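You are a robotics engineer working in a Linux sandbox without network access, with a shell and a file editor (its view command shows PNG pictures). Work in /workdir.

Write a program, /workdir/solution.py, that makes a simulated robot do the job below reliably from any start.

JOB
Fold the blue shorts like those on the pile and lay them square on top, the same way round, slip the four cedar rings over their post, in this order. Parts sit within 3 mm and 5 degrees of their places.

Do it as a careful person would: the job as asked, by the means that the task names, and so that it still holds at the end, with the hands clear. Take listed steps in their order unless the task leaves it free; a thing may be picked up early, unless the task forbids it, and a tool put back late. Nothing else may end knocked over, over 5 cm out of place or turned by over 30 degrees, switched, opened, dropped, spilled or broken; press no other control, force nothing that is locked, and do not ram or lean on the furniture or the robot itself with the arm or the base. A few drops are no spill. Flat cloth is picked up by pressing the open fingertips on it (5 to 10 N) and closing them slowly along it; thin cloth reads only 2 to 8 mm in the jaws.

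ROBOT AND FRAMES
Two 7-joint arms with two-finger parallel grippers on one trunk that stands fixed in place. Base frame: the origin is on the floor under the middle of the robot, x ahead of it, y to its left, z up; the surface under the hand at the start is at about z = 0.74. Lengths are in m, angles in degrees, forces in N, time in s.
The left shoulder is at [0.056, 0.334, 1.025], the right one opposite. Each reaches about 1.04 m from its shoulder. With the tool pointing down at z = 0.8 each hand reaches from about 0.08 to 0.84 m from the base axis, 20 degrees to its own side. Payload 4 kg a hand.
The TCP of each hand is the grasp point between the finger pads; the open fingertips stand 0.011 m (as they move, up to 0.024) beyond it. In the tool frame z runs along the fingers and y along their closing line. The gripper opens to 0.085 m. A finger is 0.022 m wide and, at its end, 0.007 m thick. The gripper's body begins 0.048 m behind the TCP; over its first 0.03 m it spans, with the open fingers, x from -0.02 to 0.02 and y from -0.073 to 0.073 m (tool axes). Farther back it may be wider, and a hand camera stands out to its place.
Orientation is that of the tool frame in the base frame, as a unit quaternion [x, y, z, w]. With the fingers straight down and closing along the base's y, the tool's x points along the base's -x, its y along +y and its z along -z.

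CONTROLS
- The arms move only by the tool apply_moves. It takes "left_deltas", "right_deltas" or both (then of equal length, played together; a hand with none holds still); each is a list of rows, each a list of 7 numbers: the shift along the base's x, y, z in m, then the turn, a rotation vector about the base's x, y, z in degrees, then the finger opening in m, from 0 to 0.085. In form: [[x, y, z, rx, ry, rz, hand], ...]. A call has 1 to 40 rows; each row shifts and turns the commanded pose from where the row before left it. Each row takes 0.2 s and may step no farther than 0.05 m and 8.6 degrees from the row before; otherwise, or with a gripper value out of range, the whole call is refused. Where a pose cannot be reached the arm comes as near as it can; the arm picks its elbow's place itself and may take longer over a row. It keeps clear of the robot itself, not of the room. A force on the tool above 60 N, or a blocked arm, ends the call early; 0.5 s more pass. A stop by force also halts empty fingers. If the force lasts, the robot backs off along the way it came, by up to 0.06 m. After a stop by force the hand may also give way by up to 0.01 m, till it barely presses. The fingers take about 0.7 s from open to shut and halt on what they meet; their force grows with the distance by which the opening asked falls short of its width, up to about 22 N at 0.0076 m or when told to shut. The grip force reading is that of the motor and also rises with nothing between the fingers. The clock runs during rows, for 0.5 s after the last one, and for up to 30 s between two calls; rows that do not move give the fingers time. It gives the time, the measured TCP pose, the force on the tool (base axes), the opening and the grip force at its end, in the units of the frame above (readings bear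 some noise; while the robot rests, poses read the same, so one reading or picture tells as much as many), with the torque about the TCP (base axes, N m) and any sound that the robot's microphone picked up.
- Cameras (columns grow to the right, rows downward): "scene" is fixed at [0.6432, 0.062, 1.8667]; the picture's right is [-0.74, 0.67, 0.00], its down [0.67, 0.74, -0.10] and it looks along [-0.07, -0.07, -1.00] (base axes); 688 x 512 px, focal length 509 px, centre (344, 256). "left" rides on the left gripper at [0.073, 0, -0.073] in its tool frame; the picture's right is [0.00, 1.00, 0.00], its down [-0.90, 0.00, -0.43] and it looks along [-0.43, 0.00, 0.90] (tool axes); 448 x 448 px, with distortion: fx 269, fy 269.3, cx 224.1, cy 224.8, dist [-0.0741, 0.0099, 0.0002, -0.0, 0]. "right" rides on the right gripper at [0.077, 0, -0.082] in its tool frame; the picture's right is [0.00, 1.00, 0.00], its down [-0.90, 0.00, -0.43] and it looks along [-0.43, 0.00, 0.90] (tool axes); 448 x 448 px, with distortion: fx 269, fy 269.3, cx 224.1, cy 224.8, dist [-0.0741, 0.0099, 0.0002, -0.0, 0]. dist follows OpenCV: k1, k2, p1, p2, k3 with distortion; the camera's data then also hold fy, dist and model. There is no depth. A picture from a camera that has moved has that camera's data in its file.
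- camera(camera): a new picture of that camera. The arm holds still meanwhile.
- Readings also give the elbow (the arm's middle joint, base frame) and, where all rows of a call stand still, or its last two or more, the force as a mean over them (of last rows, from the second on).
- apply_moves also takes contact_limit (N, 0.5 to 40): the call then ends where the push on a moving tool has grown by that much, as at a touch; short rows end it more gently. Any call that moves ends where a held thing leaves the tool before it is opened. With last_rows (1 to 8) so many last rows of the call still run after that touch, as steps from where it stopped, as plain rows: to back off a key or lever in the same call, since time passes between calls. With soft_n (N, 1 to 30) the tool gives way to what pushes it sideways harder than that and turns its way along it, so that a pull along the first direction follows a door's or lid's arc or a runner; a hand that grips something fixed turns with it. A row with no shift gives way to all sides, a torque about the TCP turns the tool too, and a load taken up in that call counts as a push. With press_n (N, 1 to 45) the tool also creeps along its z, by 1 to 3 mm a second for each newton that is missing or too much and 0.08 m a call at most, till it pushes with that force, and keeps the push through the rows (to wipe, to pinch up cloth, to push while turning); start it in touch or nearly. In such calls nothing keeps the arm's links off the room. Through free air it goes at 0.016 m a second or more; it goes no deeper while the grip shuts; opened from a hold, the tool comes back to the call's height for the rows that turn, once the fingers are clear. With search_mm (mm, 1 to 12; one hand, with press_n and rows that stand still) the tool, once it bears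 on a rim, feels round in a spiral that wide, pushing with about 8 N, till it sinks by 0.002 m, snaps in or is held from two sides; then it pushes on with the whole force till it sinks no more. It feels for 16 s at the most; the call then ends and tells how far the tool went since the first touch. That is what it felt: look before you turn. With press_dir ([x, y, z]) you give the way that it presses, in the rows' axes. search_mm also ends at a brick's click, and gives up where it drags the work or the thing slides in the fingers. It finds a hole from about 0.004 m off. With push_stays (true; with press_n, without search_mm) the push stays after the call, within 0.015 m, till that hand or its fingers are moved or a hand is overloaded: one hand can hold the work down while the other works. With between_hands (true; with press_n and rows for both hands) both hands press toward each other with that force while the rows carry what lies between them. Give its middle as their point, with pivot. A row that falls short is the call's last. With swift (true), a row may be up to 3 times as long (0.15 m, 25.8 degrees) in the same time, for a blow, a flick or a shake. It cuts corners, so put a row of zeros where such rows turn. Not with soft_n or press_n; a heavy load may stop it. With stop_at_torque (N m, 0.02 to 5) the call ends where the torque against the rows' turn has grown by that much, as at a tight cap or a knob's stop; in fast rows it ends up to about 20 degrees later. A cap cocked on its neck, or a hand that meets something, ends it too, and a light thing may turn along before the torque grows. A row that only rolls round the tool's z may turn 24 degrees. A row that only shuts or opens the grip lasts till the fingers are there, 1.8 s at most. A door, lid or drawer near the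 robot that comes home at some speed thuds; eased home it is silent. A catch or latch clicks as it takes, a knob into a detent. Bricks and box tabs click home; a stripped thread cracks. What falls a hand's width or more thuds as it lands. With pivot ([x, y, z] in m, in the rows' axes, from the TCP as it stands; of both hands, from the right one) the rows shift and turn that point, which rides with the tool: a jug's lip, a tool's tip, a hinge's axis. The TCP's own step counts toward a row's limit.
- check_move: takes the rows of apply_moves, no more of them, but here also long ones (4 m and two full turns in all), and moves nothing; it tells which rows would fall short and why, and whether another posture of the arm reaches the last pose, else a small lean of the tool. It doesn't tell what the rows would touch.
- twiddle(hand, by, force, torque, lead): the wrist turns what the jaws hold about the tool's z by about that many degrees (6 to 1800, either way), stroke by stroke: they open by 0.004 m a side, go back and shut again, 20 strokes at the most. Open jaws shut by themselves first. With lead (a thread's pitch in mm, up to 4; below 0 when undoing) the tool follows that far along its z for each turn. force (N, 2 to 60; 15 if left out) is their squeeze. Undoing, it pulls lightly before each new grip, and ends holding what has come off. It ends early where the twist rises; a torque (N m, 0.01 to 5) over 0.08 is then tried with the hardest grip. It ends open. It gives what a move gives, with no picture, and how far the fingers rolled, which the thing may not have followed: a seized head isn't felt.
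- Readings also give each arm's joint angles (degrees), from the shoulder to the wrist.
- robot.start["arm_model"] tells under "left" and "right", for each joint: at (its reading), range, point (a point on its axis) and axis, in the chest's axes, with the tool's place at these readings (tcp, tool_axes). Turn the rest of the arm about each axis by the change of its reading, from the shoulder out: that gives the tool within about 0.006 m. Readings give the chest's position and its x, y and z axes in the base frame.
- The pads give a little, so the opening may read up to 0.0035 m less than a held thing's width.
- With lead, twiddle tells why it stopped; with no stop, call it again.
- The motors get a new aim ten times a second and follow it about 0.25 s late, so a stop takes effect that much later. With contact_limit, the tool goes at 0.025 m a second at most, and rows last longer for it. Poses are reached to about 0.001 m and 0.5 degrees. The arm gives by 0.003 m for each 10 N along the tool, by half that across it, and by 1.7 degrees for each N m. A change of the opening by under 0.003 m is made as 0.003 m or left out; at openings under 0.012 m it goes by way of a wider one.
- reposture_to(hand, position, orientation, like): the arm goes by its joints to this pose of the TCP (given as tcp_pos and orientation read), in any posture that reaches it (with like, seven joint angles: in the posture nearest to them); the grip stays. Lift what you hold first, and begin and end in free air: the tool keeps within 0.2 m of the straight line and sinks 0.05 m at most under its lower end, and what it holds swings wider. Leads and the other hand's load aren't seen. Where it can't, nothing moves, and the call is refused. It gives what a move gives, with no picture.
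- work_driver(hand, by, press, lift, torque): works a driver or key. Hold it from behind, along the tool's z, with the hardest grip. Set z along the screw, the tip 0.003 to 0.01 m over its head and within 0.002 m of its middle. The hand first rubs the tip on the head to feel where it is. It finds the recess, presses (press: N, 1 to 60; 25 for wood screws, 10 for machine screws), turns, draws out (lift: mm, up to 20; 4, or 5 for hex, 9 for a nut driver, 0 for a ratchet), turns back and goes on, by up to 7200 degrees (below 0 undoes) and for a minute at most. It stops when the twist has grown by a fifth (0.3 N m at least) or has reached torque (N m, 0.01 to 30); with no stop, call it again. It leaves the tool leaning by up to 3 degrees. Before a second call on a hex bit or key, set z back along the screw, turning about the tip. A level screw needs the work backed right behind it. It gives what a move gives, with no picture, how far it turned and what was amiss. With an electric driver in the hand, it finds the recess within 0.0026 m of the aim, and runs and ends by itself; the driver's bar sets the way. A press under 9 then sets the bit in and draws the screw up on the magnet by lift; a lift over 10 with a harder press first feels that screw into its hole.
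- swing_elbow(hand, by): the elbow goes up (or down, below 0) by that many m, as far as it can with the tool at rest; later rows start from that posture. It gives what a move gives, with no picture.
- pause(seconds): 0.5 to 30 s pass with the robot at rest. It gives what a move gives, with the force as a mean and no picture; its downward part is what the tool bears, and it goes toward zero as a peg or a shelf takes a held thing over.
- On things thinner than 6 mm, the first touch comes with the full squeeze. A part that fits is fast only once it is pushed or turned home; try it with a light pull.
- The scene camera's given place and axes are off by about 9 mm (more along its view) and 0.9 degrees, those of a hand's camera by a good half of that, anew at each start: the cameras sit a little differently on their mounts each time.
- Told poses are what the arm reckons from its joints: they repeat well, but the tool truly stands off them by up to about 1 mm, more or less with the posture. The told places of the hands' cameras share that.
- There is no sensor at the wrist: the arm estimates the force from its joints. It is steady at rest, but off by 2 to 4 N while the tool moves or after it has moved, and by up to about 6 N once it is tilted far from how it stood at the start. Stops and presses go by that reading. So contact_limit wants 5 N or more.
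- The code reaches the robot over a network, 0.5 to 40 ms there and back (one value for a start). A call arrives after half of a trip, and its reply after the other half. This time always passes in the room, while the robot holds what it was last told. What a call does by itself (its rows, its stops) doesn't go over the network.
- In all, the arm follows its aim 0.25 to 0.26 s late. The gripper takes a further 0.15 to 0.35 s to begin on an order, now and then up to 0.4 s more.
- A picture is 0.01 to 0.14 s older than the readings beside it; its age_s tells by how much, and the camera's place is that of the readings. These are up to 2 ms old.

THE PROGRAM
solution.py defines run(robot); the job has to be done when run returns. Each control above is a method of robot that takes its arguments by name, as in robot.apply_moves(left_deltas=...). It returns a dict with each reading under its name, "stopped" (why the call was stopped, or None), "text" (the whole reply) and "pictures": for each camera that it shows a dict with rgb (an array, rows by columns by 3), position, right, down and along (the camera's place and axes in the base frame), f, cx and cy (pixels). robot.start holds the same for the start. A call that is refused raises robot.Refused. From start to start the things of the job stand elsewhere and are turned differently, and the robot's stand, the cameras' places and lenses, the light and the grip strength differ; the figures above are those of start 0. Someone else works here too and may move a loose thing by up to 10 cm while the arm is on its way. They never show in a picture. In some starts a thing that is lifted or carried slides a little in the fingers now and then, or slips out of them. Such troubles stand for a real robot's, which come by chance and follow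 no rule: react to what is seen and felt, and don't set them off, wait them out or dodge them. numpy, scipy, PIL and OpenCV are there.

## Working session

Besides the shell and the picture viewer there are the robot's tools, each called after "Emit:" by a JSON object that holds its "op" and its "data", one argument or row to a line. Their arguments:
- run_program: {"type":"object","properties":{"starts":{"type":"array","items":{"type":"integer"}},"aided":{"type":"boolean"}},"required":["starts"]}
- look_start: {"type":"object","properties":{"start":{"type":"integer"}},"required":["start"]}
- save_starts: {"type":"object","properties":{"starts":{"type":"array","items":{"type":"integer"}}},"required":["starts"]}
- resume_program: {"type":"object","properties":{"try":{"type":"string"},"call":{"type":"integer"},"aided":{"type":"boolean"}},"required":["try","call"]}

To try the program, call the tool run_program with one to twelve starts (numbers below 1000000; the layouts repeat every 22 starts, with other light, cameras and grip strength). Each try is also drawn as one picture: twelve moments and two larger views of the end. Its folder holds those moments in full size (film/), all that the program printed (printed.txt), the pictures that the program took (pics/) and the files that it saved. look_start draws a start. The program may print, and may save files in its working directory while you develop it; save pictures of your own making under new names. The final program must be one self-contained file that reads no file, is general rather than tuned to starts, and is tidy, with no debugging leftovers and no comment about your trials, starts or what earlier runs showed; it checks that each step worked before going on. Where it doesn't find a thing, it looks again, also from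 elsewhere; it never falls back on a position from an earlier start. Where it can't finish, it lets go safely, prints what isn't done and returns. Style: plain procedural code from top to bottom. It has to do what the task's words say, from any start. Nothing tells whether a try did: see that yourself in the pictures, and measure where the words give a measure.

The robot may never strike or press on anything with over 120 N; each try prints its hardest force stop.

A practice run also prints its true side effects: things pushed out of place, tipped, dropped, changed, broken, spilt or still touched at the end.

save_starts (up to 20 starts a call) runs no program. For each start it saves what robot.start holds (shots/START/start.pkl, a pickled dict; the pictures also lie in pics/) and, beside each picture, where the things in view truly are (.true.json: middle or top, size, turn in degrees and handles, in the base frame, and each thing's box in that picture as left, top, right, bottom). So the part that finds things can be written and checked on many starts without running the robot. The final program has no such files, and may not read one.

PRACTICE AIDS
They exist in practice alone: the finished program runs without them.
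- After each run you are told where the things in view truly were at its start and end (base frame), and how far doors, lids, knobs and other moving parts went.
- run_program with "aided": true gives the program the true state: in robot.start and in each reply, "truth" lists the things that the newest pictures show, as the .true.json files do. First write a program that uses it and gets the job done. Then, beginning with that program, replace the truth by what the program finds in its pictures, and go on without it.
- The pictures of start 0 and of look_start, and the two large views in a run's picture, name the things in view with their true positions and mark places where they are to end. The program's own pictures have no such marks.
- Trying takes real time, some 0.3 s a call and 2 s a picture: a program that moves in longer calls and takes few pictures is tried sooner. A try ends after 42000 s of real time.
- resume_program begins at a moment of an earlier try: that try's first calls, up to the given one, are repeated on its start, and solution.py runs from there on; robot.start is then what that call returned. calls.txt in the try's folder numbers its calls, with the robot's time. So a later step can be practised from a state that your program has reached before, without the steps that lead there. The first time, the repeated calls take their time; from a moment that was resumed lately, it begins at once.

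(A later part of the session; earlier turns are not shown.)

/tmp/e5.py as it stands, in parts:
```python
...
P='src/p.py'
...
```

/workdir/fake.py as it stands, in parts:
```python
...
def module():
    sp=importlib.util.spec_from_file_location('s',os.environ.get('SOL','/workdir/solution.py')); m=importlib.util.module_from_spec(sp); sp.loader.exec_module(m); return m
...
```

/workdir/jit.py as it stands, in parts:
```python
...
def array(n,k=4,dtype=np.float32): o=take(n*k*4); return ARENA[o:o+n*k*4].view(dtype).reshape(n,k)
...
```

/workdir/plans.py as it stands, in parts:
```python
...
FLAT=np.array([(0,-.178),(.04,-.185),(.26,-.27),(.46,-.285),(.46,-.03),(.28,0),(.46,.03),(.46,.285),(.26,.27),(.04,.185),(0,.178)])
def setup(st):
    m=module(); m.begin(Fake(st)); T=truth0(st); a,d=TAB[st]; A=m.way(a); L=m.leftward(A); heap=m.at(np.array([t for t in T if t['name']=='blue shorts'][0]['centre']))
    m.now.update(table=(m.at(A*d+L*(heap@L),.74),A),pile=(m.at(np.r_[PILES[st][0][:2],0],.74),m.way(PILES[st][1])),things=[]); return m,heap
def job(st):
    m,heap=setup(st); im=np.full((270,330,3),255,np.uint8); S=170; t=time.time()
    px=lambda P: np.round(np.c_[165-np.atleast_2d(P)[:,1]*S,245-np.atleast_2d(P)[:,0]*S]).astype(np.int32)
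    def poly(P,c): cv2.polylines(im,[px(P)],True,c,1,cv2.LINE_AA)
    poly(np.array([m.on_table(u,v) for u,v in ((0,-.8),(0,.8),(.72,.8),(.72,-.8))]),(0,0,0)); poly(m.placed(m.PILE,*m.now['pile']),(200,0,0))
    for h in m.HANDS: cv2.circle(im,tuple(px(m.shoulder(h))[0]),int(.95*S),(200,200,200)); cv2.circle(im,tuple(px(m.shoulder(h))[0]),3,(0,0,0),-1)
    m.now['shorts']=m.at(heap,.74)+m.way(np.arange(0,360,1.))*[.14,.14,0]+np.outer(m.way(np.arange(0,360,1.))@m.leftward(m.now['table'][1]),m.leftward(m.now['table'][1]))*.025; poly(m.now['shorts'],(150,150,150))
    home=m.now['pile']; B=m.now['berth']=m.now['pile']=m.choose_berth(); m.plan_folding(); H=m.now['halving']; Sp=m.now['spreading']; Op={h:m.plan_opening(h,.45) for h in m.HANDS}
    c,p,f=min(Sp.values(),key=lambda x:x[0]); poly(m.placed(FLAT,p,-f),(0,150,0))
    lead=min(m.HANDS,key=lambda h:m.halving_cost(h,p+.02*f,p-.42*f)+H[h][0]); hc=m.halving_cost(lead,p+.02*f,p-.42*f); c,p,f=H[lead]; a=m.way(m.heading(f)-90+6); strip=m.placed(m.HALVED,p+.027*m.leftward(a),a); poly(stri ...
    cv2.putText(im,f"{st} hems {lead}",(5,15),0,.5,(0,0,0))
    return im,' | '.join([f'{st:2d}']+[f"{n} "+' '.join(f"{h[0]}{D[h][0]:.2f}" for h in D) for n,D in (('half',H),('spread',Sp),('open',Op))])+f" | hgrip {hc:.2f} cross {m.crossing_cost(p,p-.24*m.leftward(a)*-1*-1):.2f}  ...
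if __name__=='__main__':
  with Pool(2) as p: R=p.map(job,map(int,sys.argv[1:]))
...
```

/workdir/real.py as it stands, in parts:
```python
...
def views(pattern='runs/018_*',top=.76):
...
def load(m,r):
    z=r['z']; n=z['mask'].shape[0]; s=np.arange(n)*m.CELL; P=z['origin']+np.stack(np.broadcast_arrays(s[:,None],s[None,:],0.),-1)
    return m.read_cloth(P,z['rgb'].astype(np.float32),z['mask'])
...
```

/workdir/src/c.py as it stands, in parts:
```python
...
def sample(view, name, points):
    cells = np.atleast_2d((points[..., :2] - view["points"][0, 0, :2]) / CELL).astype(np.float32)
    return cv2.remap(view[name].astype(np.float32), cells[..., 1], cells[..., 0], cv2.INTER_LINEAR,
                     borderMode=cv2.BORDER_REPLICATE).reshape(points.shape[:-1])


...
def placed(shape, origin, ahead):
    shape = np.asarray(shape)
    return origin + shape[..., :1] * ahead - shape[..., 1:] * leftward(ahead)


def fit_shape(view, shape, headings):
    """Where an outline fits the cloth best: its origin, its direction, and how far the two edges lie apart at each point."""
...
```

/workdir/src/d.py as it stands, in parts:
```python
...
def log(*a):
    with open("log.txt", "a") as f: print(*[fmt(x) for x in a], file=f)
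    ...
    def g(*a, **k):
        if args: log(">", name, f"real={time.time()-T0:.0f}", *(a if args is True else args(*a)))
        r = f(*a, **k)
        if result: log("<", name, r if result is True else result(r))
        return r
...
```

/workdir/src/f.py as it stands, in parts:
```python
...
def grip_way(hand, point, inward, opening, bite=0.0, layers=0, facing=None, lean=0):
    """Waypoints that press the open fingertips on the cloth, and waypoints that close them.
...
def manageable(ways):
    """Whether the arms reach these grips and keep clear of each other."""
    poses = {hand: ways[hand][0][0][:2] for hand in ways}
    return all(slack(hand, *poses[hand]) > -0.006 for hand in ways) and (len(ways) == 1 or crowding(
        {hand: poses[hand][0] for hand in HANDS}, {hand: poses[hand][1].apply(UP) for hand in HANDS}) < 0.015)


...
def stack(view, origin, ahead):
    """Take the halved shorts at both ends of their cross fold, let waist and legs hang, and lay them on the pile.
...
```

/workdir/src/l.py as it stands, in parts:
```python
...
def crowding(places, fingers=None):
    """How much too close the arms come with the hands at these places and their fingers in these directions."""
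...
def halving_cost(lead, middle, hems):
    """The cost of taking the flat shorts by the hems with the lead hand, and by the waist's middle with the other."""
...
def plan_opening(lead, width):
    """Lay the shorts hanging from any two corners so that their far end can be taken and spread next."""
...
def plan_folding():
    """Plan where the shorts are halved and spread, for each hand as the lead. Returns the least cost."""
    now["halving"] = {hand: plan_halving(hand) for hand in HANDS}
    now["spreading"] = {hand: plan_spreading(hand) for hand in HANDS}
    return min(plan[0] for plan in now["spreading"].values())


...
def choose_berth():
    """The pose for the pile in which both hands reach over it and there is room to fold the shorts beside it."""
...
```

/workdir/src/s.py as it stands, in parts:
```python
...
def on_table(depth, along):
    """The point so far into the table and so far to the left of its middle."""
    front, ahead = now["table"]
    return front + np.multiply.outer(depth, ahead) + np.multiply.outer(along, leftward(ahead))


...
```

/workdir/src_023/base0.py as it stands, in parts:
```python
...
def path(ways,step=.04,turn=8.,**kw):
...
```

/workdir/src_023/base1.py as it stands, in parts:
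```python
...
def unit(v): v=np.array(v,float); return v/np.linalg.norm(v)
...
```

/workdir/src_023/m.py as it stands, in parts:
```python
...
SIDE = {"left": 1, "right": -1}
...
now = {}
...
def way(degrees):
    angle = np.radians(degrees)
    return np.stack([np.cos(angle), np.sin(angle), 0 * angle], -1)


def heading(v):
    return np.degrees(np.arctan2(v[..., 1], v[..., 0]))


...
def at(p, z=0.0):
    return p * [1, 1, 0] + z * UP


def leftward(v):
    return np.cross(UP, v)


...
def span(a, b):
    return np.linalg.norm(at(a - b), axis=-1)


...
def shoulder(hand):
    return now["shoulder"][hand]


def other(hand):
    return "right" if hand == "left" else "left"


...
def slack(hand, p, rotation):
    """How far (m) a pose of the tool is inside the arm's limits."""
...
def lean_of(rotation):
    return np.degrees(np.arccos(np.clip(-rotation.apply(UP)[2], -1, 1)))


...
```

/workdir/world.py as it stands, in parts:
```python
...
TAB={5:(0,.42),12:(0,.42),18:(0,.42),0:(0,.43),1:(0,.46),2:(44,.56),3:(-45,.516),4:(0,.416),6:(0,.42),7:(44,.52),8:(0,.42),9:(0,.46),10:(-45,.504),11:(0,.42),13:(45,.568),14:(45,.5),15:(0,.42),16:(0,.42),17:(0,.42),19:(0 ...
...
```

View /workdir/v/a.png

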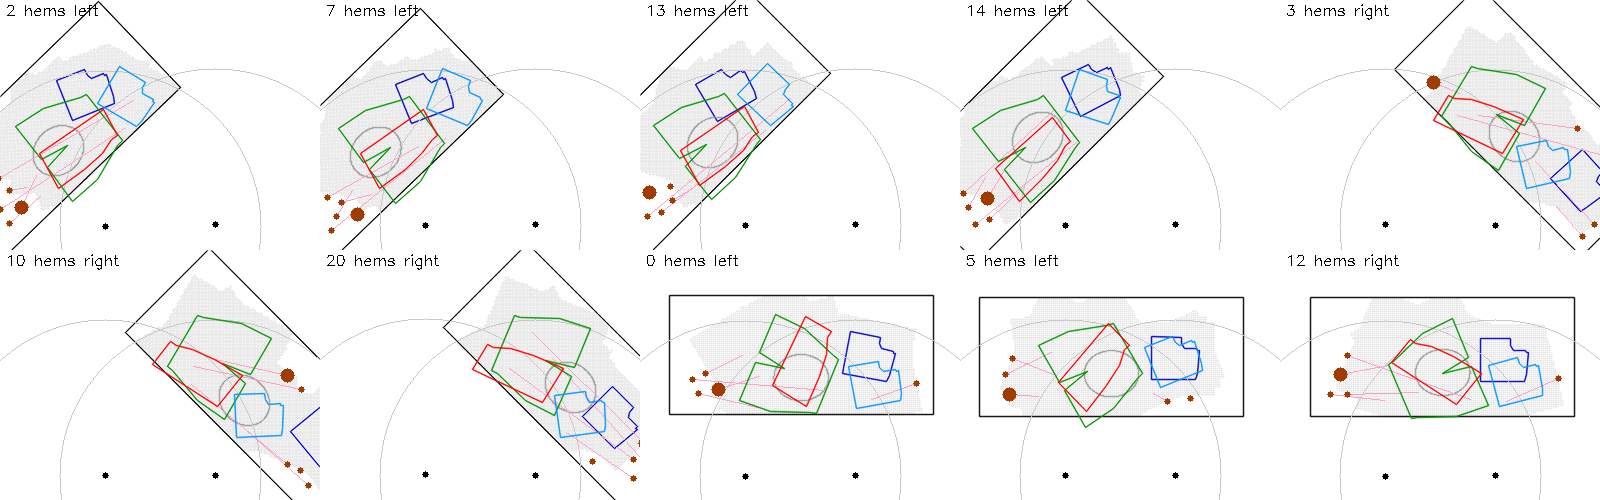

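```bash
cd /workdir; export OMP_NUM_THREADS=1; cat > plans3.py <<'E'
from plans import *
import os
def berth(m,st,heap):
    m.now['shorts']=m.at(heap,.74)+m.way(np.arange(0,360,1.))*[.14,.14,0]
    f=f'cache/berth{st}.pkl'
    if not os.path.exists(f): pickle.dump(m.choose_berth(),open(f,'wb'))
    m.now['berth']=m.now['pile']=pickle.load(open(f,'rb')); m.plan_folding()
def job(st):
    m,heap=setup(st); berth(m,st,heap); H=m.now['halving']; Sp=m.now['spreading']; ims=[]; out=[]
    for L in m.HANDS:
        im=np.full((230,260,3),255,np.uint8); S=150; a0=TAB[st][0]
        px=lambda P: np.round(np.c_[130+a0-np.atleast_2d(P)[:,1]*S,215-np.atleast_2d(P)[:,0]*S]).astype(np.int32)
        def poly(P,c): cv2.polylines(im,[px(P)],True,c,1,cv2.LINE_AA)
        poly(np.array([m.on_table(u,v) for u,v in ((0,-.8),(0,.8),(.72,.8),(.72,-.8))]),(0,0,0)); poly(m.placed(m.PILE,*m.now['pile']),(255,150,0))
        for h in m.HANDS: cv2.circle(im,tuple(px(m.shoulder(h))[0]),int(.95*S),(200,200,200)); cv2.circle(im,tuple(px(m.shoulder(h))[0]),3,(0,0,0),-1)
        c,p,f=Sp[L]; poly(m.placed(FLAT,p,-f),(0,150,0))
        lead=min(m.HANDS,key=lambda h:m.halving_cost(h,p+.02*f,p-.42*f)+H[h][0]); hc=m.halving_cost(lead,p+.02*f,p-.42*f)
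        far=[round(float(m.span(p-b*f+(.15 if h==L else -.15)*m.leftward(f),m.shoulder(h))),2) for h in m.HANDS for b in (.44,0)]
        ways={lead:m.grip_way(lead,p-.42*f,m.leftward(f),.085),m.other(lead):m.grip_way(m.other(lead),p+.02*f,-f,.07,.05,2)}
        out.append(f"{st} {L} cost {c:.2f} h{m.heading(f):.0f} hems {lead} hgrip {hc:.2f} half {H[lead][0]:.2f} far {far} ok {m.manageable(ways)} leans {[round(m.lean_of(ways[h][0][0][1])) for h in m.HANDS]}")
        c,p,f=H[lead]; a=m.way(m.heading(f)-90+6); poly(m.placed(m.HALVED,p+.027*m.leftward(a),a),(0,0,255))
        c,p,f=m.plan_opening(m.other(L),.45); poly(m.placed(np.array([(0,.225),(0,-.225),(-.42,-.1),(-.42,.1)]),p,f),(200,0,200))
        cv2.putText(im,f"{st} {L}",(5,15),0,.5,(0,0,0)); ims.append(im)
    return ims,out
if __name__=='__main__':
  with Pool(2) as p: R=p.map(job,map(int,sys.argv[1:]),1)
  ims=sum((r[0] for r in R),[]); print(*sum((r[1] for r in R),[]),sep='\n')
  while len(ims)%6: ims.append(ims[0]*0+255)
  cv2.imwrite('v/a.png',np.vstack([np.hstack(ims[k:k+6]) for k in range(0,len(ims),6)]))
E
python3 plans3.py 2 7 13 3 10 20; cp v/a.png v/b.png
cat > op.py <<'E'
# every open_out: state before and after, in the frame of the lay (forward = up), sorted by flip
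import sys,real,re,cv2,glob,numpy as np
from fake import module
m=module(); S=int(sys.argv[1]); N=int(sys.argv[2]); ims=[]
def shade(v):
    s=v['shade']; hp=s-cv2.GaussianBlur(s,(0,0),4); v['g']=np.clip(150+hp*350+(s-np.median(s[v['mask']>0]))*100,0,255); v['g'][v['mask']==0]=235
for d in sorted(sum((glob.glob(f'runs/{x}_*') for x in sys.argv[3:]),[])):
    L=open(d+'/log.txt').read(); V={r['k']:r for r in real.views(d,.79)}; parts=re.split(r'\nVIEW ',L)[1:]
    for i,T in enumerate(parts[:-1]):
        k=int(T.split()[0]); g=re.search(r'> lay real=\d+ (\w+) (\[.*?\]\]) ([\d.]+)',T)
        nxt=[j for j in V if j>k and V[j]['z']['origin'][2]<.76]
        if '> open_out' not in T or not g or not nxt: continue
        c,p,f=eval(g[2]); p,f=np.array(p),np.array(f); r=V[min(nxt)]; v=real.load(m,r); shade(v)
        pre=T.split('< grip')[0].split('\n')[-2]; P=[np.array(eval(x)) for x in re.findall(r'[lr]:(\[.*?\])',pre)]
        b=real.load(m,V[k]); body=(b['middle']-P[0])@m.leftward(m.unit(m.at(P[0]-P[1]))); trail=(-f)@m.leftward(m.SIDE[g[1]]*m.leftward(f))
        C=np.array(V[k]['truth']['own_corners']); kind=''.join('OOWW'[m.span(C,q).argmin()] if m.span(C,q).min()<.065 else '-' for q in P)
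        if sorted(kind)!=['O','W']: continue
        u,w=np.meshgrid(np.linspace(.09,-.55,S),np.linspace(-.32,.32,S),indexing='ij'); Q=m.placed(np.stack([u,w],-1),p,f); im=cv2.cvtColor(m.sample(v,'g',Q).astype(np.uint8),cv2.COLOR_GRAY2BGR)
        px=lambda q:(int((-(q-p)@m.leftward(f)+.32)/.64*S),int((.09-(q-p)@f)/.64*S))
        for j,q in enumerate(r['truth'].get('own_corners') or []): cv2.circle(im,px(np.array(q)),3,(0,160,0) if j<2 else (0,0,255),1)
        cv2.putText(im,f"{d[6:8]}/{r['name']} {'FLIP' if body*trail<0 else ''} w{g[3][2:4]} a{b['area']*100:.0f}>{v['area']*100:.0f}",(2,10),0,.36,(0,0,200),1,cv2.LINE_AA); ims.append((body*trail<0,im))
ims=[im for _,im in sorted(ims,key=lambda x:x[0])]; ims+=[ims[0]*0]*(-len(ims)%N); cv2.imwrite('v/a.png',np.vstack([np.hstack(ims[k:k+N]) for k in range(0,len(ims),N)]))
E
python3 op.py 175 9 023 024
```

```text
2 left cost 0.78 h-53 hems left hgrip 0.09 half 0.41 far [0.68, 0.78, 0.97, 0.79] ok True leans [0, 44]
2 right cost 1.02 h180 hems left hgrip 0.11 half 0.41 far [0.85, 0.48, 1.05, 0.78] ok False leans [14, 44]
7 left cost 0.59 h-53 hems left hgrip 0.08 half 0.30 far [0.65, 0.77, 0.95, 0.77] ok True leans [0, 40]
7 right cost 0.76 h180 hems left hgrip 0.13 half 0.30 far [0.84, 0.46, 1.03, 0.76] ok False leans [12, 36]
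13 left cost 0.76 h-53 hems left hgrip 0.10 half 0.43 far [0.69, 0.79, 0.98, 0.8] ok True leans [0, 48]
13 right cost 1.06 h180 hems left hgrip 0.11 half 0.43 far [0.84, 0.46, 1.04, 0.77] ok False leans [12, 38]
3 left cost 0.61 h60 hems right hgrip 0.08 half 0.42 far [0.87, 0.77, 0.75, 0.95] ok True leans [40, 0]
3 right cost 1.11 h180 hems right hgrip 0.21 half 0.42 far [1.06, 0.71, 0.93, 0.5] ok False leans [24, 34]
10 left cost 0.49 h60 hems right hgrip 0.09 half 0.29 far [0.9, 0.79, 0.77, 0.96] ok True leans [46, 0]
10 right cost 0.98 h180 hems right hgrip 0.26 half 0.29 far [1.04, 0.7, 0.92, 0.49] ok False leans [22, 32]
20 left cost 0.64 h68 hems right hgrip 0.08 half 0.42 far [0.95, 0.78, 0.82, 0.95] ok True leans [42, 0]
20 right cost 1.13 h180 hems right hgrip 0.22 half 0.42 far [1.05, 0.71, 0.92, 0.5] ok False leans [24, 32]
```

View /workdir/v/b.png

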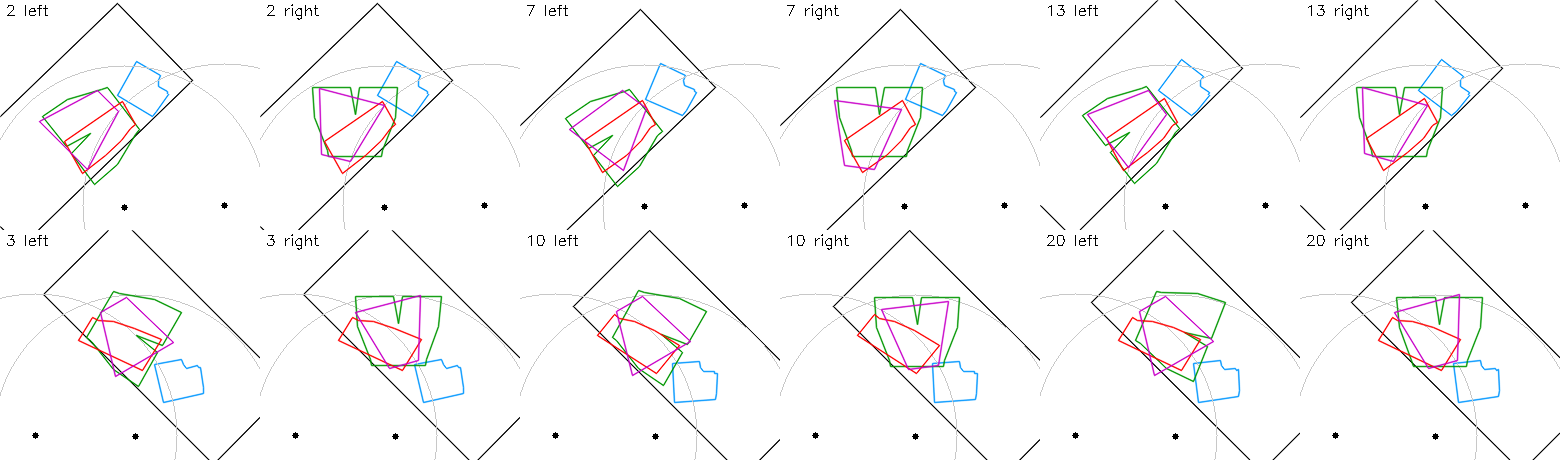

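View /workdir/v/a.png

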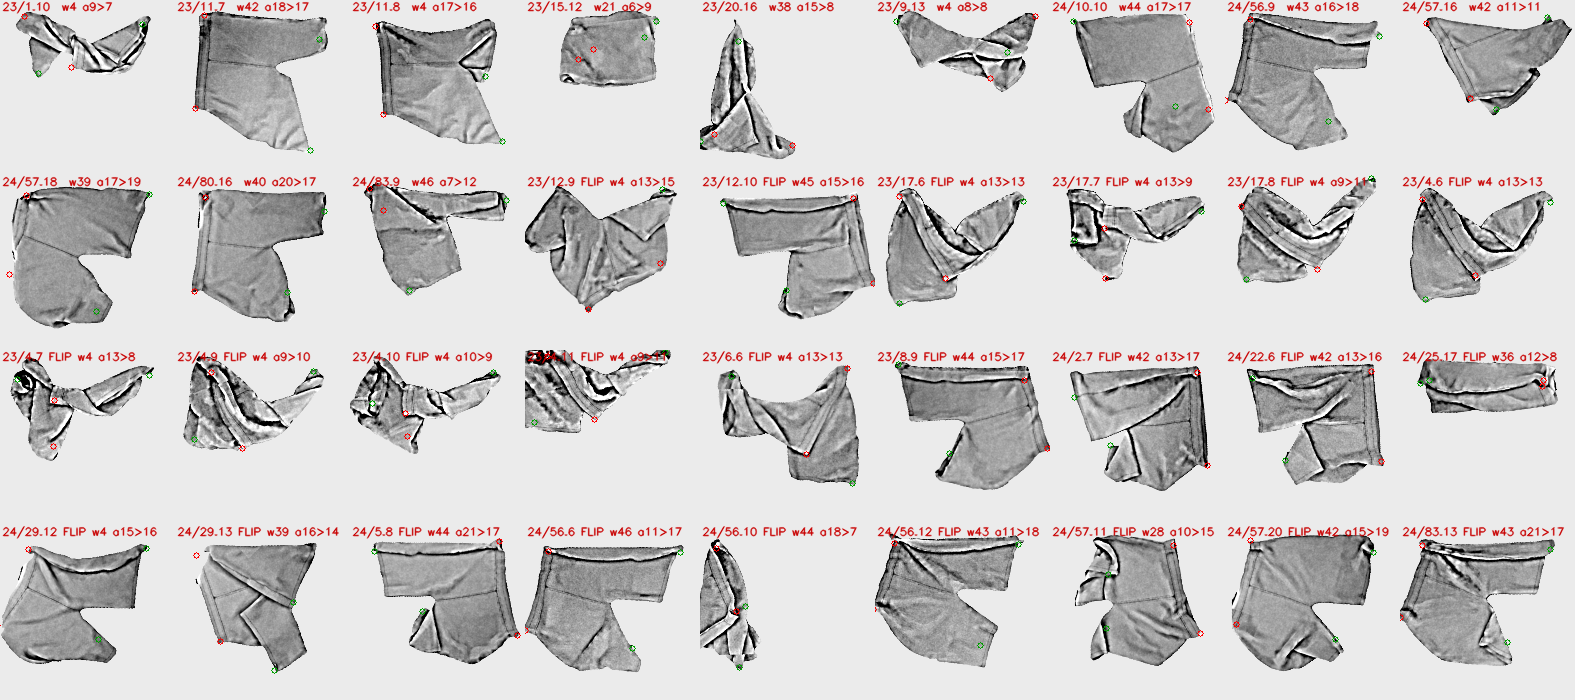

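```bash
cd /workdir; export OMP_NUM_THREADS=1; cat > op1.py <<'E'
# the first open_out of each run: heap with the grips, and the result, both in the frame of the hands
import sys,real,re,cv2,glob,numpy as np
from fake import module
m=module(); S=int(sys.argv[1]); N=int(sys.argv[2]); ims=[]
def shade(v):
    s=v['shade']; hp=s-cv2.GaussianBlur(s,(0,0),4); v['g']=np.clip(150+hp*350+(s-np.median(s[v['mask']>0]))*100,0,255); v['g'][v['mask']==0]=235
def draw(r,p,f,u0,u1,half,P=()):
    v=real.load(m,r); shade(v); H=int(S*(u0-u1)/2/half)
    u,w=np.meshgrid(np.linspace(u0,u1,H),np.linspace(-half,half,S),indexing='ij'); im=cv2.cvtColor(m.sample(v,'g',m.placed(np.stack([u,w],-1),p,f)).astype(np.uint8),cv2.COLOR_GRAY2BGR)
    px=lambda q:(int((-(q-p)@m.leftward(f)+half)/2/half*S),int((u0-(q-p)@f)/2/half*S))
    for j,q in enumerate(r['truth'].get('own_corners') or []): cv2.circle(im,px(np.array(q)),3,[(0,160,0),(160,160,0),(0,0,255),(255,0,255)][j],-1)
    for q in P: cv2.drawMarker(im,px(q),(0,140,255),cv2.MARKER_TILTED_CROSS,8,2)
    return im
for d in sorted(sum((glob.glob(f'runs/{x}_*') for x in sys.argv[3:]),[])):
    L=open(d+'/log.txt').read(); V={r['k']:r for r in real.views(d,.79)}; parts=re.split(r'\nVIEW ',L)[1:]
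    for i,T in enumerate(parts[:-1]):
        k=int(T.split()[0]); g=re.search(r'> lay real=\d+ (\w+) (\[.*?\]\]) ([\d.]+)',T)
        nxt=[j for j in V if j>k and V[j]['z']['origin'][2]<.76]
        if '> open_out' not in T or not g or not nxt: continue
        c,p,f=eval(g[2]); p,f=np.array(p),np.array(f)
        pre=T.split('< grip')[0].split('\n')[-2]; P=[np.array(eval(x)) for x in re.findall(r'[lr]:(\[.*?\])',pre)]
        f0=-m.SIDE[g[1]]*m.leftward(m.unit(m.at(P[0]-P[1])))
        im=np.vstack([draw(V[k],(P[0]+P[1])/2,f0,.2,-.2,.25,P),draw(V[min(nxt)],p,f,.07,-.5,.3)])
        cv2.putText(im,f"{d[6:8]}/{V[k]['name']} {g[1][0]} w{g[3][2:4]}",(2,10),0,.36,(0,0,200),1,cv2.LINE_AA); ims.append(im); break
ims+=[ims[0]*0]*(-len(ims)%N); cv2.imwrite('v/a.png',np.vstack([np.hstack(ims[k:k+N]) for k in range(0,len(ims),N)]))
E
python3 op1.py 195 8 023 024
```

```text
(no output)
```

View /workdir/v/a.png

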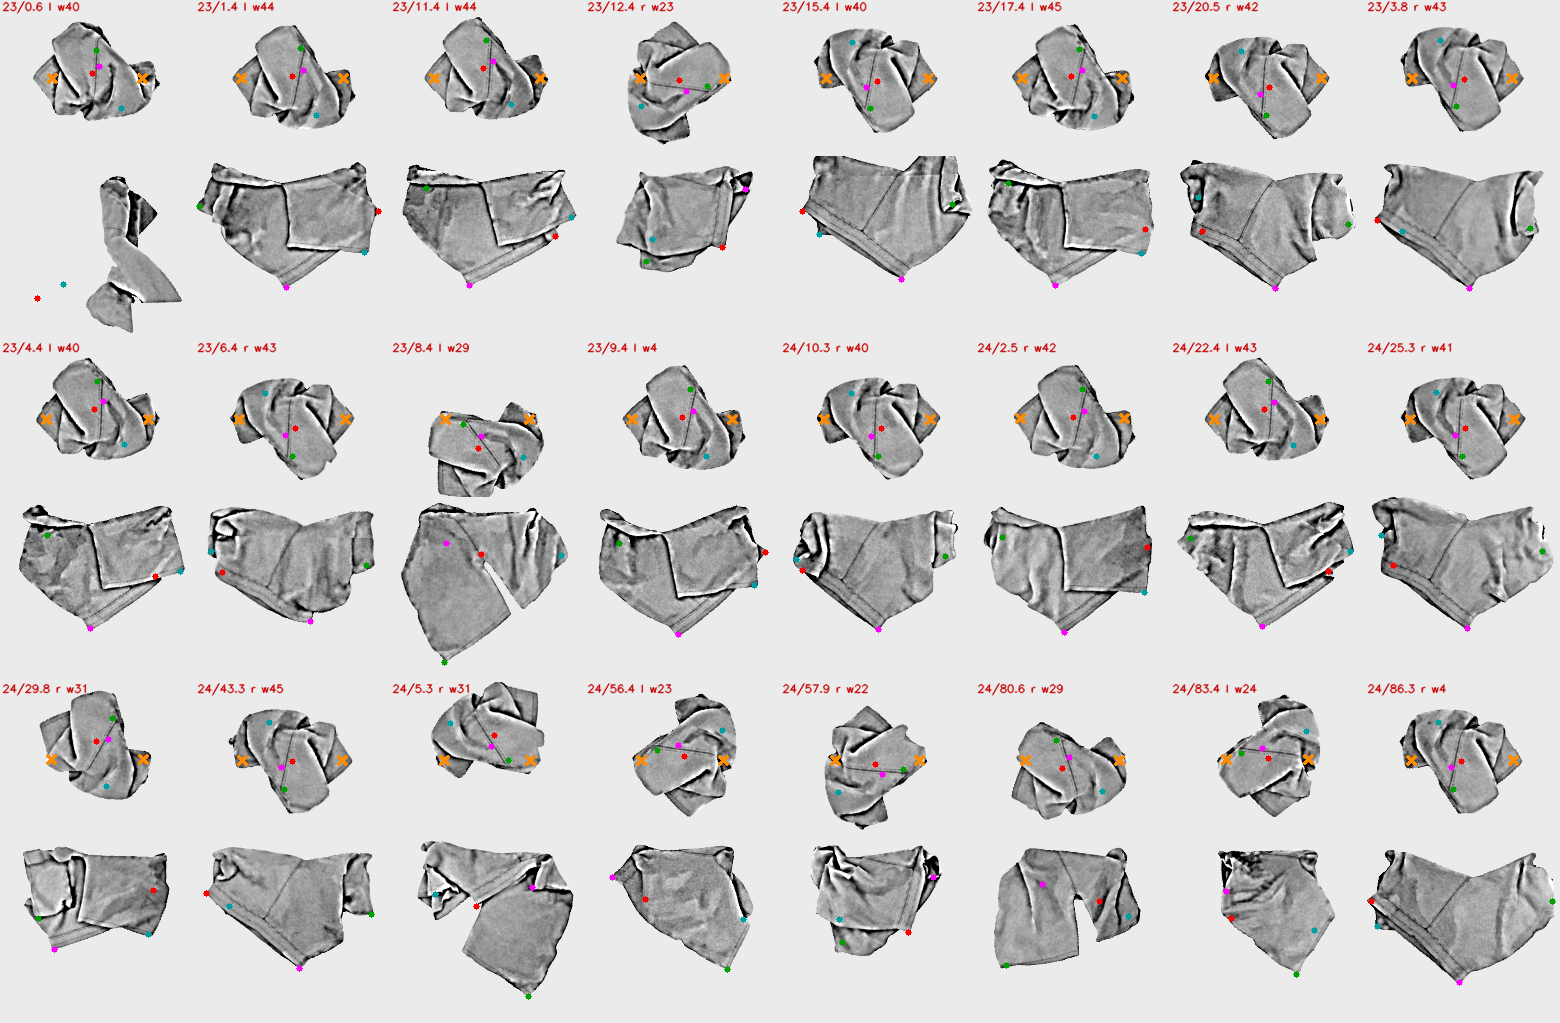

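```bash
cd /workdir; export OMP_NUM_THREADS=1; cat > y7.py <<'E'
from plans3 import *
for st in (2,7,13,3,10,20):
    m,heap=setup(st); berth(m,st,heap); c,p,f0=m.now['spreading']['right']; lead='left' if TAB[st][0]>0 else 'right'
    for d in (0,10,20):
        f=m.way(180+d*m.SIDE[lead]); out=[]
        for lean in (0,52):
            ways={lead:m.grip_way(lead,p-.42*f,m.leftward(f),.085),m.other(lead):m.grip_way(m.other(lead),p+.02*f,-f,.07,.05,2,None,lean)}
            poses={h:ways[h][0][0][:2] for h in ways}
            out.append((round(float(m.crowding({h:poses[h][0] for h in m.HANDS},{h:poses[h][1].apply(m.UP) for h in m.HANDS})),3),[round(m.slack(h,*poses[h]),3) for h in m.HANDS],[round(m.lean_of(poses[h][1])) for h in m.HANDS]))
        print(st,d,np.round(p[:2],2),round(float(poses['left'][0][1]-poses['right'][0][1]),3),*out)
E
python3 y7.py; grep -h "MOVE!\|TRAVEL!" runs/02[34]_*/log.txt | grep -v "changed by as much" | sed 's/.*\[\(["'"'"']\)/\1/' | cut -c1-150 | sed 's/[0-9.]\+/N/g' | sort | uniq -c | sort -rn | head -12
```

```text
2 0 [0.39 0.53] 0.007 (0.035, [np.float64(0.002), np.float64(0.009)], [14, 44]) (0.004, [np.float64(0.002), np.float64(0.036)], [14, 52])
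2 10 [0.39 0.53] 0.082 (0.0, [np.float64(-0.001), np.float64(0.003)], [16, 48]) (0.0, [np.float64(-0.001), np.float64(0.014)], [16, 52])
2 20 [0.39 0.53] 0.157 (0.0, [np.float64(0.001), np.float64(0.0)], [18, 64]) (0.0, [np.float64(0.001), np.float64(0.0)], [18, 64])
7 0 [0.39 0.5 ] 0.007 (0.053, [np.float64(0.004), np.float64(0.003)], [12, 36]) (0.0, [np.float64(0.004), np.float64(0.062)], [12, 52])
7 10 [0.39 0.5 ] 0.082 (0.0, [np.float64(0.002), np.float64(0.004)], [14, 40]) (0.0, [np.float64(0.002), np.float64(0.039)], [14, 52])
7 20 [0.39 0.5 ] 0.154 (0.0, [np.float64(-0.004), np.float64(0.001)], [14, 48]) (0.0, [np.float64(-0.004), np.float64(0.009)], [14, 52])
13 0 [0.4  0.51] 0.007 (0.049, [np.float64(-0.0), np.float64(0.004)], [12, 38]) (0.0, [np.float64(-0.0), np.float64(0.054)], [12, 52])
13 10 [0.4  0.51] 0.082 (0.0, [np.float64(-0.003), np.float64(0.003)], [14, 42]) (0.0, [np.float64(-0.003), np.float64(0.032)], [14, 52])
13 20 [0.4  0.51] 0.154 (0.0, [np.float64(0.001), np.float64(0.002)], [16, 52]) (0.0, [np.float64(0.001), np.float64(0.002)], [16, 52])
3 0 [ 0.53 -0.35] 0.007 (0.068, [np.float64(0.001), np.float64(0.003)], [24, 34]) (0.0, [np.float64(0.094), np.float64(0.003)], [52, 34])
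3 10 [ 0.53 -0.35] 0.081 (0.01, [np.float64(0.002), np.float64(0.004)], [28, 34]) (0.0, [np.float64(0.062), np.float64(0.004)], [52, 34])
3 20 [ 0.53 -0.35] 0.153 (0.0, [np.float64(0.001), np.float64(0.001)], [36, 32]) (0.0, [np.float64(0.023), np.float64(0.001)], [52, 32])
10 0 [ 0.52 -0.34] 0.007 (0.08, [np.float64(0.004), np.float64(-0.002)], [22, 32]) (0.0, [np.float64(0.106), np.float64(-0.002)], [52, 32])
10 10 [ 0.52 -0.34] 0.081 (0.032, [np.float64(0.0), np.float64(-0.0)], [24, 32]) (0.0, [np.float64(0.073), np.float64(-0.0)], [52, 32])
10 20 [ 0.52 -0.34] 0.153 (0.0, [np.float64(-0.0), np.float64(0.007)], [30, 32]) (0.0, [np.float64(0.035), np.float64(0.007)], [52, 32])
20 0 [ 0.52 -0.36] 0.007 (0.075, [np.float64(-0.0), np.float64(-0.001)], [24, 32]) (0.0, [np.float64(0.095), np.float64(-0.001)], [52, 32])
20 10 [ 0.52 -0.36] 0.081 (0.019, [np.float64(0.001), np.float64(-0.001)], [28, 32]) (0.0, [np.float64(0.062), np.float64(-0.001)], [52, 32])
20 20 [ 0.52 -0.36] 0.153 (0.0, [np.float64(0.001), np.float64(0.005)], [36, 32]) (0.0, [np.float64(0.025), np.float64(0.005)], [52, 32])
      9 'stopped in row N (right hand): the held thing left the tool; the commanded pose is now the measured one']
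      5 'stopped in row N (left hand): the arm was blocked; the commanded pose is now the measured one']
      4 'left hand out of reach, approached as far as the arm can: row N (row N: joint N at its end (N is at the shoulder); short by N m and N degrees)'
      4    MOVE! t=N real=N r:[N, -N, N] leanN F[-N, N, -N] gN 
      3 'heard: thud', 'stopped in row N (left hand): the held thing left the tool; the commanded pose is now the measured one']
      3 "left hand out of reach, approached as far as the arm can: row N (row N: the arm would meet the robot's body; short by N m and N degrees)"]
      2 'stopped in row N (left hand): the held thing left the tool; the commanded pose is now the measured one']
      2 'right hand out of reach, approached as far as the arm can: row N (row N: joint N at its end (N is at the shoulder); short by N m and N degrees)
      2    MOVE! t=N real=N r:[N, -N, N] leanN F[-N, N, N] gN 
      2    MOVE! t=N real=N r:[N, -N, N] leanN F[-N, -N, -N] gN 
      2    MOVE! t=N real=N l:[N, N, N] leanN F[N, -N, -N] gN 
      2    MOVE! t=N real=N l:[N, N, N] leanN F[-N, N, -N] gN 
```

```bash
cd /workdir; export OMP_NUM_THREADS=1; cat > hv.py <<'E'
# every halving: flat shorts with the hem grip, and the strip with the fitted outline
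import sys,real,re,cv2,glob,numpy as np
from fake import module
m=module(); S=int(sys.argv[1]); N=int(sys.argv[2]); ims=[]
def draw(r,v,p,f,u0,half,P=(),poly=None):
    s=v['shade']; hp=s-cv2.GaussianBlur(s,(0,0),4); v['g']=np.clip(150+hp*350+(s-np.median(s[v['mask']>0]))*100,0,255); v['g'][v['mask']==0]=235
    u,w=np.meshgrid(np.linspace(u0,u0-2*half,S),np.linspace(-half,half,S),indexing='ij'); im=cv2.cvtColor(m.sample(v,'g',m.placed(np.stack([u,w],-1),p,f)).astype(np.uint8),cv2.COLOR_GRAY2BGR)
    px=lambda q:(int((-(q-p)@m.leftward(f)+half)/2/half*S),int((u0-(q-p)@f)/2/half*S))
    for j,q in enumerate(r['truth'].get('own_corners') or []): cv2.circle(im,px(np.array(q)),2,[(0,160,0),(0,0,255)][j//2],-1)
    for q in P: cv2.drawMarker(im,px(q),(0,140,255),cv2.MARKER_TILTED_CROSS,6,2)
    if poly is not None: cv2.polylines(im,[np.int32([px(q) for q in poly])],True,(255,120,0),1)
    return im
for d in sorted(sum((glob.glob(f'runs/{x}_*') for x in sys.argv[3:]),[])):
    L=open(d+'/log.txt').read(); V={r['k']:r for r in real.views(d,.79)}; parts=re.split(r'\nVIEW ',L)[1:]
    for i,T in enumerate(parts[:-1]):
        k=int(T.split()[0])
        if '> halve' not in T or k+1 not in V: continue
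        pre=[l for l in T.split('< grip')[0].split('\n') if ' l:' in l and ' r:' in l][-1]; lead=re.search(r'> halve real=\d+ (\w+)',T)[1]
        P=dict(zip(re.findall(r' ([lr]):\[',pre),[np.array(eval(x)) for x in re.findall(r'[lr]:(\[.*?\])',pre)])); h,w=P[lead[0]],P[m.other(lead)[0]]
        gaps=[re.findall(r'g(0\.\d+)',l) for l in T.split('\n') if ' l:' in l and ' r:' in l]; leans=re.findall(r'lean(\d+)',pre)
        legs=[np.array(x) for x in eval(re.search(r'< find_legs (.*)',T)[1])]
        a=draw(V[k],real.load(m,V[k]),w,m.unit(m.at(w-h)),.08,.31,[h,w]+legs); v=real.load(m,V[k+1]); g=re.search(r'< halve (\[.*\])',T); txt=''
        if g:
            o,f,ap=m.fit_shape(v,m.HALVED,[m.heading(np.array(eval(g[1])))]); b=draw(V[k+1],v,m.placed((0,.14),o,f),f,.32,.31,poly=m.placed(m.HALVED,o,f)); txt=f"max{ap.max()*1e3:.0f} p90 {np.percentile(ap,90)*1e3:.0f} a{v['area']*1e3:.0f}"
        else: b=draw(V[k+1],v,v['middle'],m.unit(m.at(w-h)),.31,.31)
        im=np.vstack([a,b]); cv2.putText(im,f"{d[6:8]}/{V[k]['name']} {lead[0]} L{'/'.join(leans)} d{m.span(*legs)*1e3:.0f}",(2,10),0,.36,(0,0,200),1,cv2.LINE_AA); cv2.putText(im,txt,(2,S+8),0,.36,(0,0,200),1,cv2.LINE_AA); ims.append(im)
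        print(d[6:8],V[k]['name'],[f"{float(x[0])*1e3:.1f}/{float(x[1])*1e3:.1f}" for x in gaps[1:5]],re.findall(r'< tauten (\S+)',T),T.count('> slide'),txt)
ims+=[ims[0]*0]*(-len(ims)%N); cv2.imwrite('v/a.png',np.vstack([np.hstack(ims[k:k+N]) for k in range(0,len(ims),N)]))
E
python3 hv.py 200 8 023 024
```

```text
23 15.6 ['3.2/5.6', '5.6/3.2', '5.2/3.2', '4.1/3.6'] ['0.407'] 2 max28 p90 21 a116
23 17.9 ['3.2/3.5', '3.5/2.1', '3.5/2.1', '3.5/2.1'] ['0.425'] 2 max136 p90 57 a131
23 20.7 ['3.6/10.0', '10.0/3.6', '10.0/3.6', '10.0/4.0'] ['0.4'] 0 max53 p90 39 a123
23 3.10 ['4.1/5.1', '1.9/4.1', '1.9/4.1', '1.9/4.1'] ['0.437'] 2 max33 p90 27 a123
23 6.8 ['8.5/8.2', '3.7/6.8', '3.7/7.1', '3.7/4.1'] ['0.409'] 2 max50 p90 36 a123
23 8.11 ['3.5/4.0', '3.5/4.0', '3.5/4.0', '3.5/4.0'] ['0.408'] 2 max23 p90 19 a116
23 9.7 ['5.0/10.1', '4.0/10.1', '4.0/10.1', '4.0/9.4'] ['0.412'] 2 max40 p90 24 a112
24 22.7 ['2.7/6.5', '4.8/2.4', '4.8/2.4', '4.1/2.7'] ['0.428'] 2 max21 p90 14 a105
24 25.12 ['1.2/3.7', '84.9/85.3'] [] 2 
24 25.15 ['4.0/4.0', '4.0/4.0', '4.0/4.0', '4.0/4.0'] ['0.4'] 2 max54 p90 44 a121
24 43.5 ['4.3/1.9', '3.6/1.9', '3.6/1.9', '3.2/1.9'] ['0.441'] 2 max72 p90 56 a137
24 43.10 ['9.2/2.9', '0.0/2.9', '0.0/2.9', '85.2/85.2'] ['0.38'] 2 
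24 5.9 ['3.6/8.8', '8.0/3.6', '8.3/3.6', '5.6/4.1'] ['0.401'] 2 max23 p90 17 a112
24 86.11 ['4.3/4.9', '2.0/4.1', '2.3/4.1', '2.3/4.3'] ['0.436'] 2 max44 p90 25 a116
```

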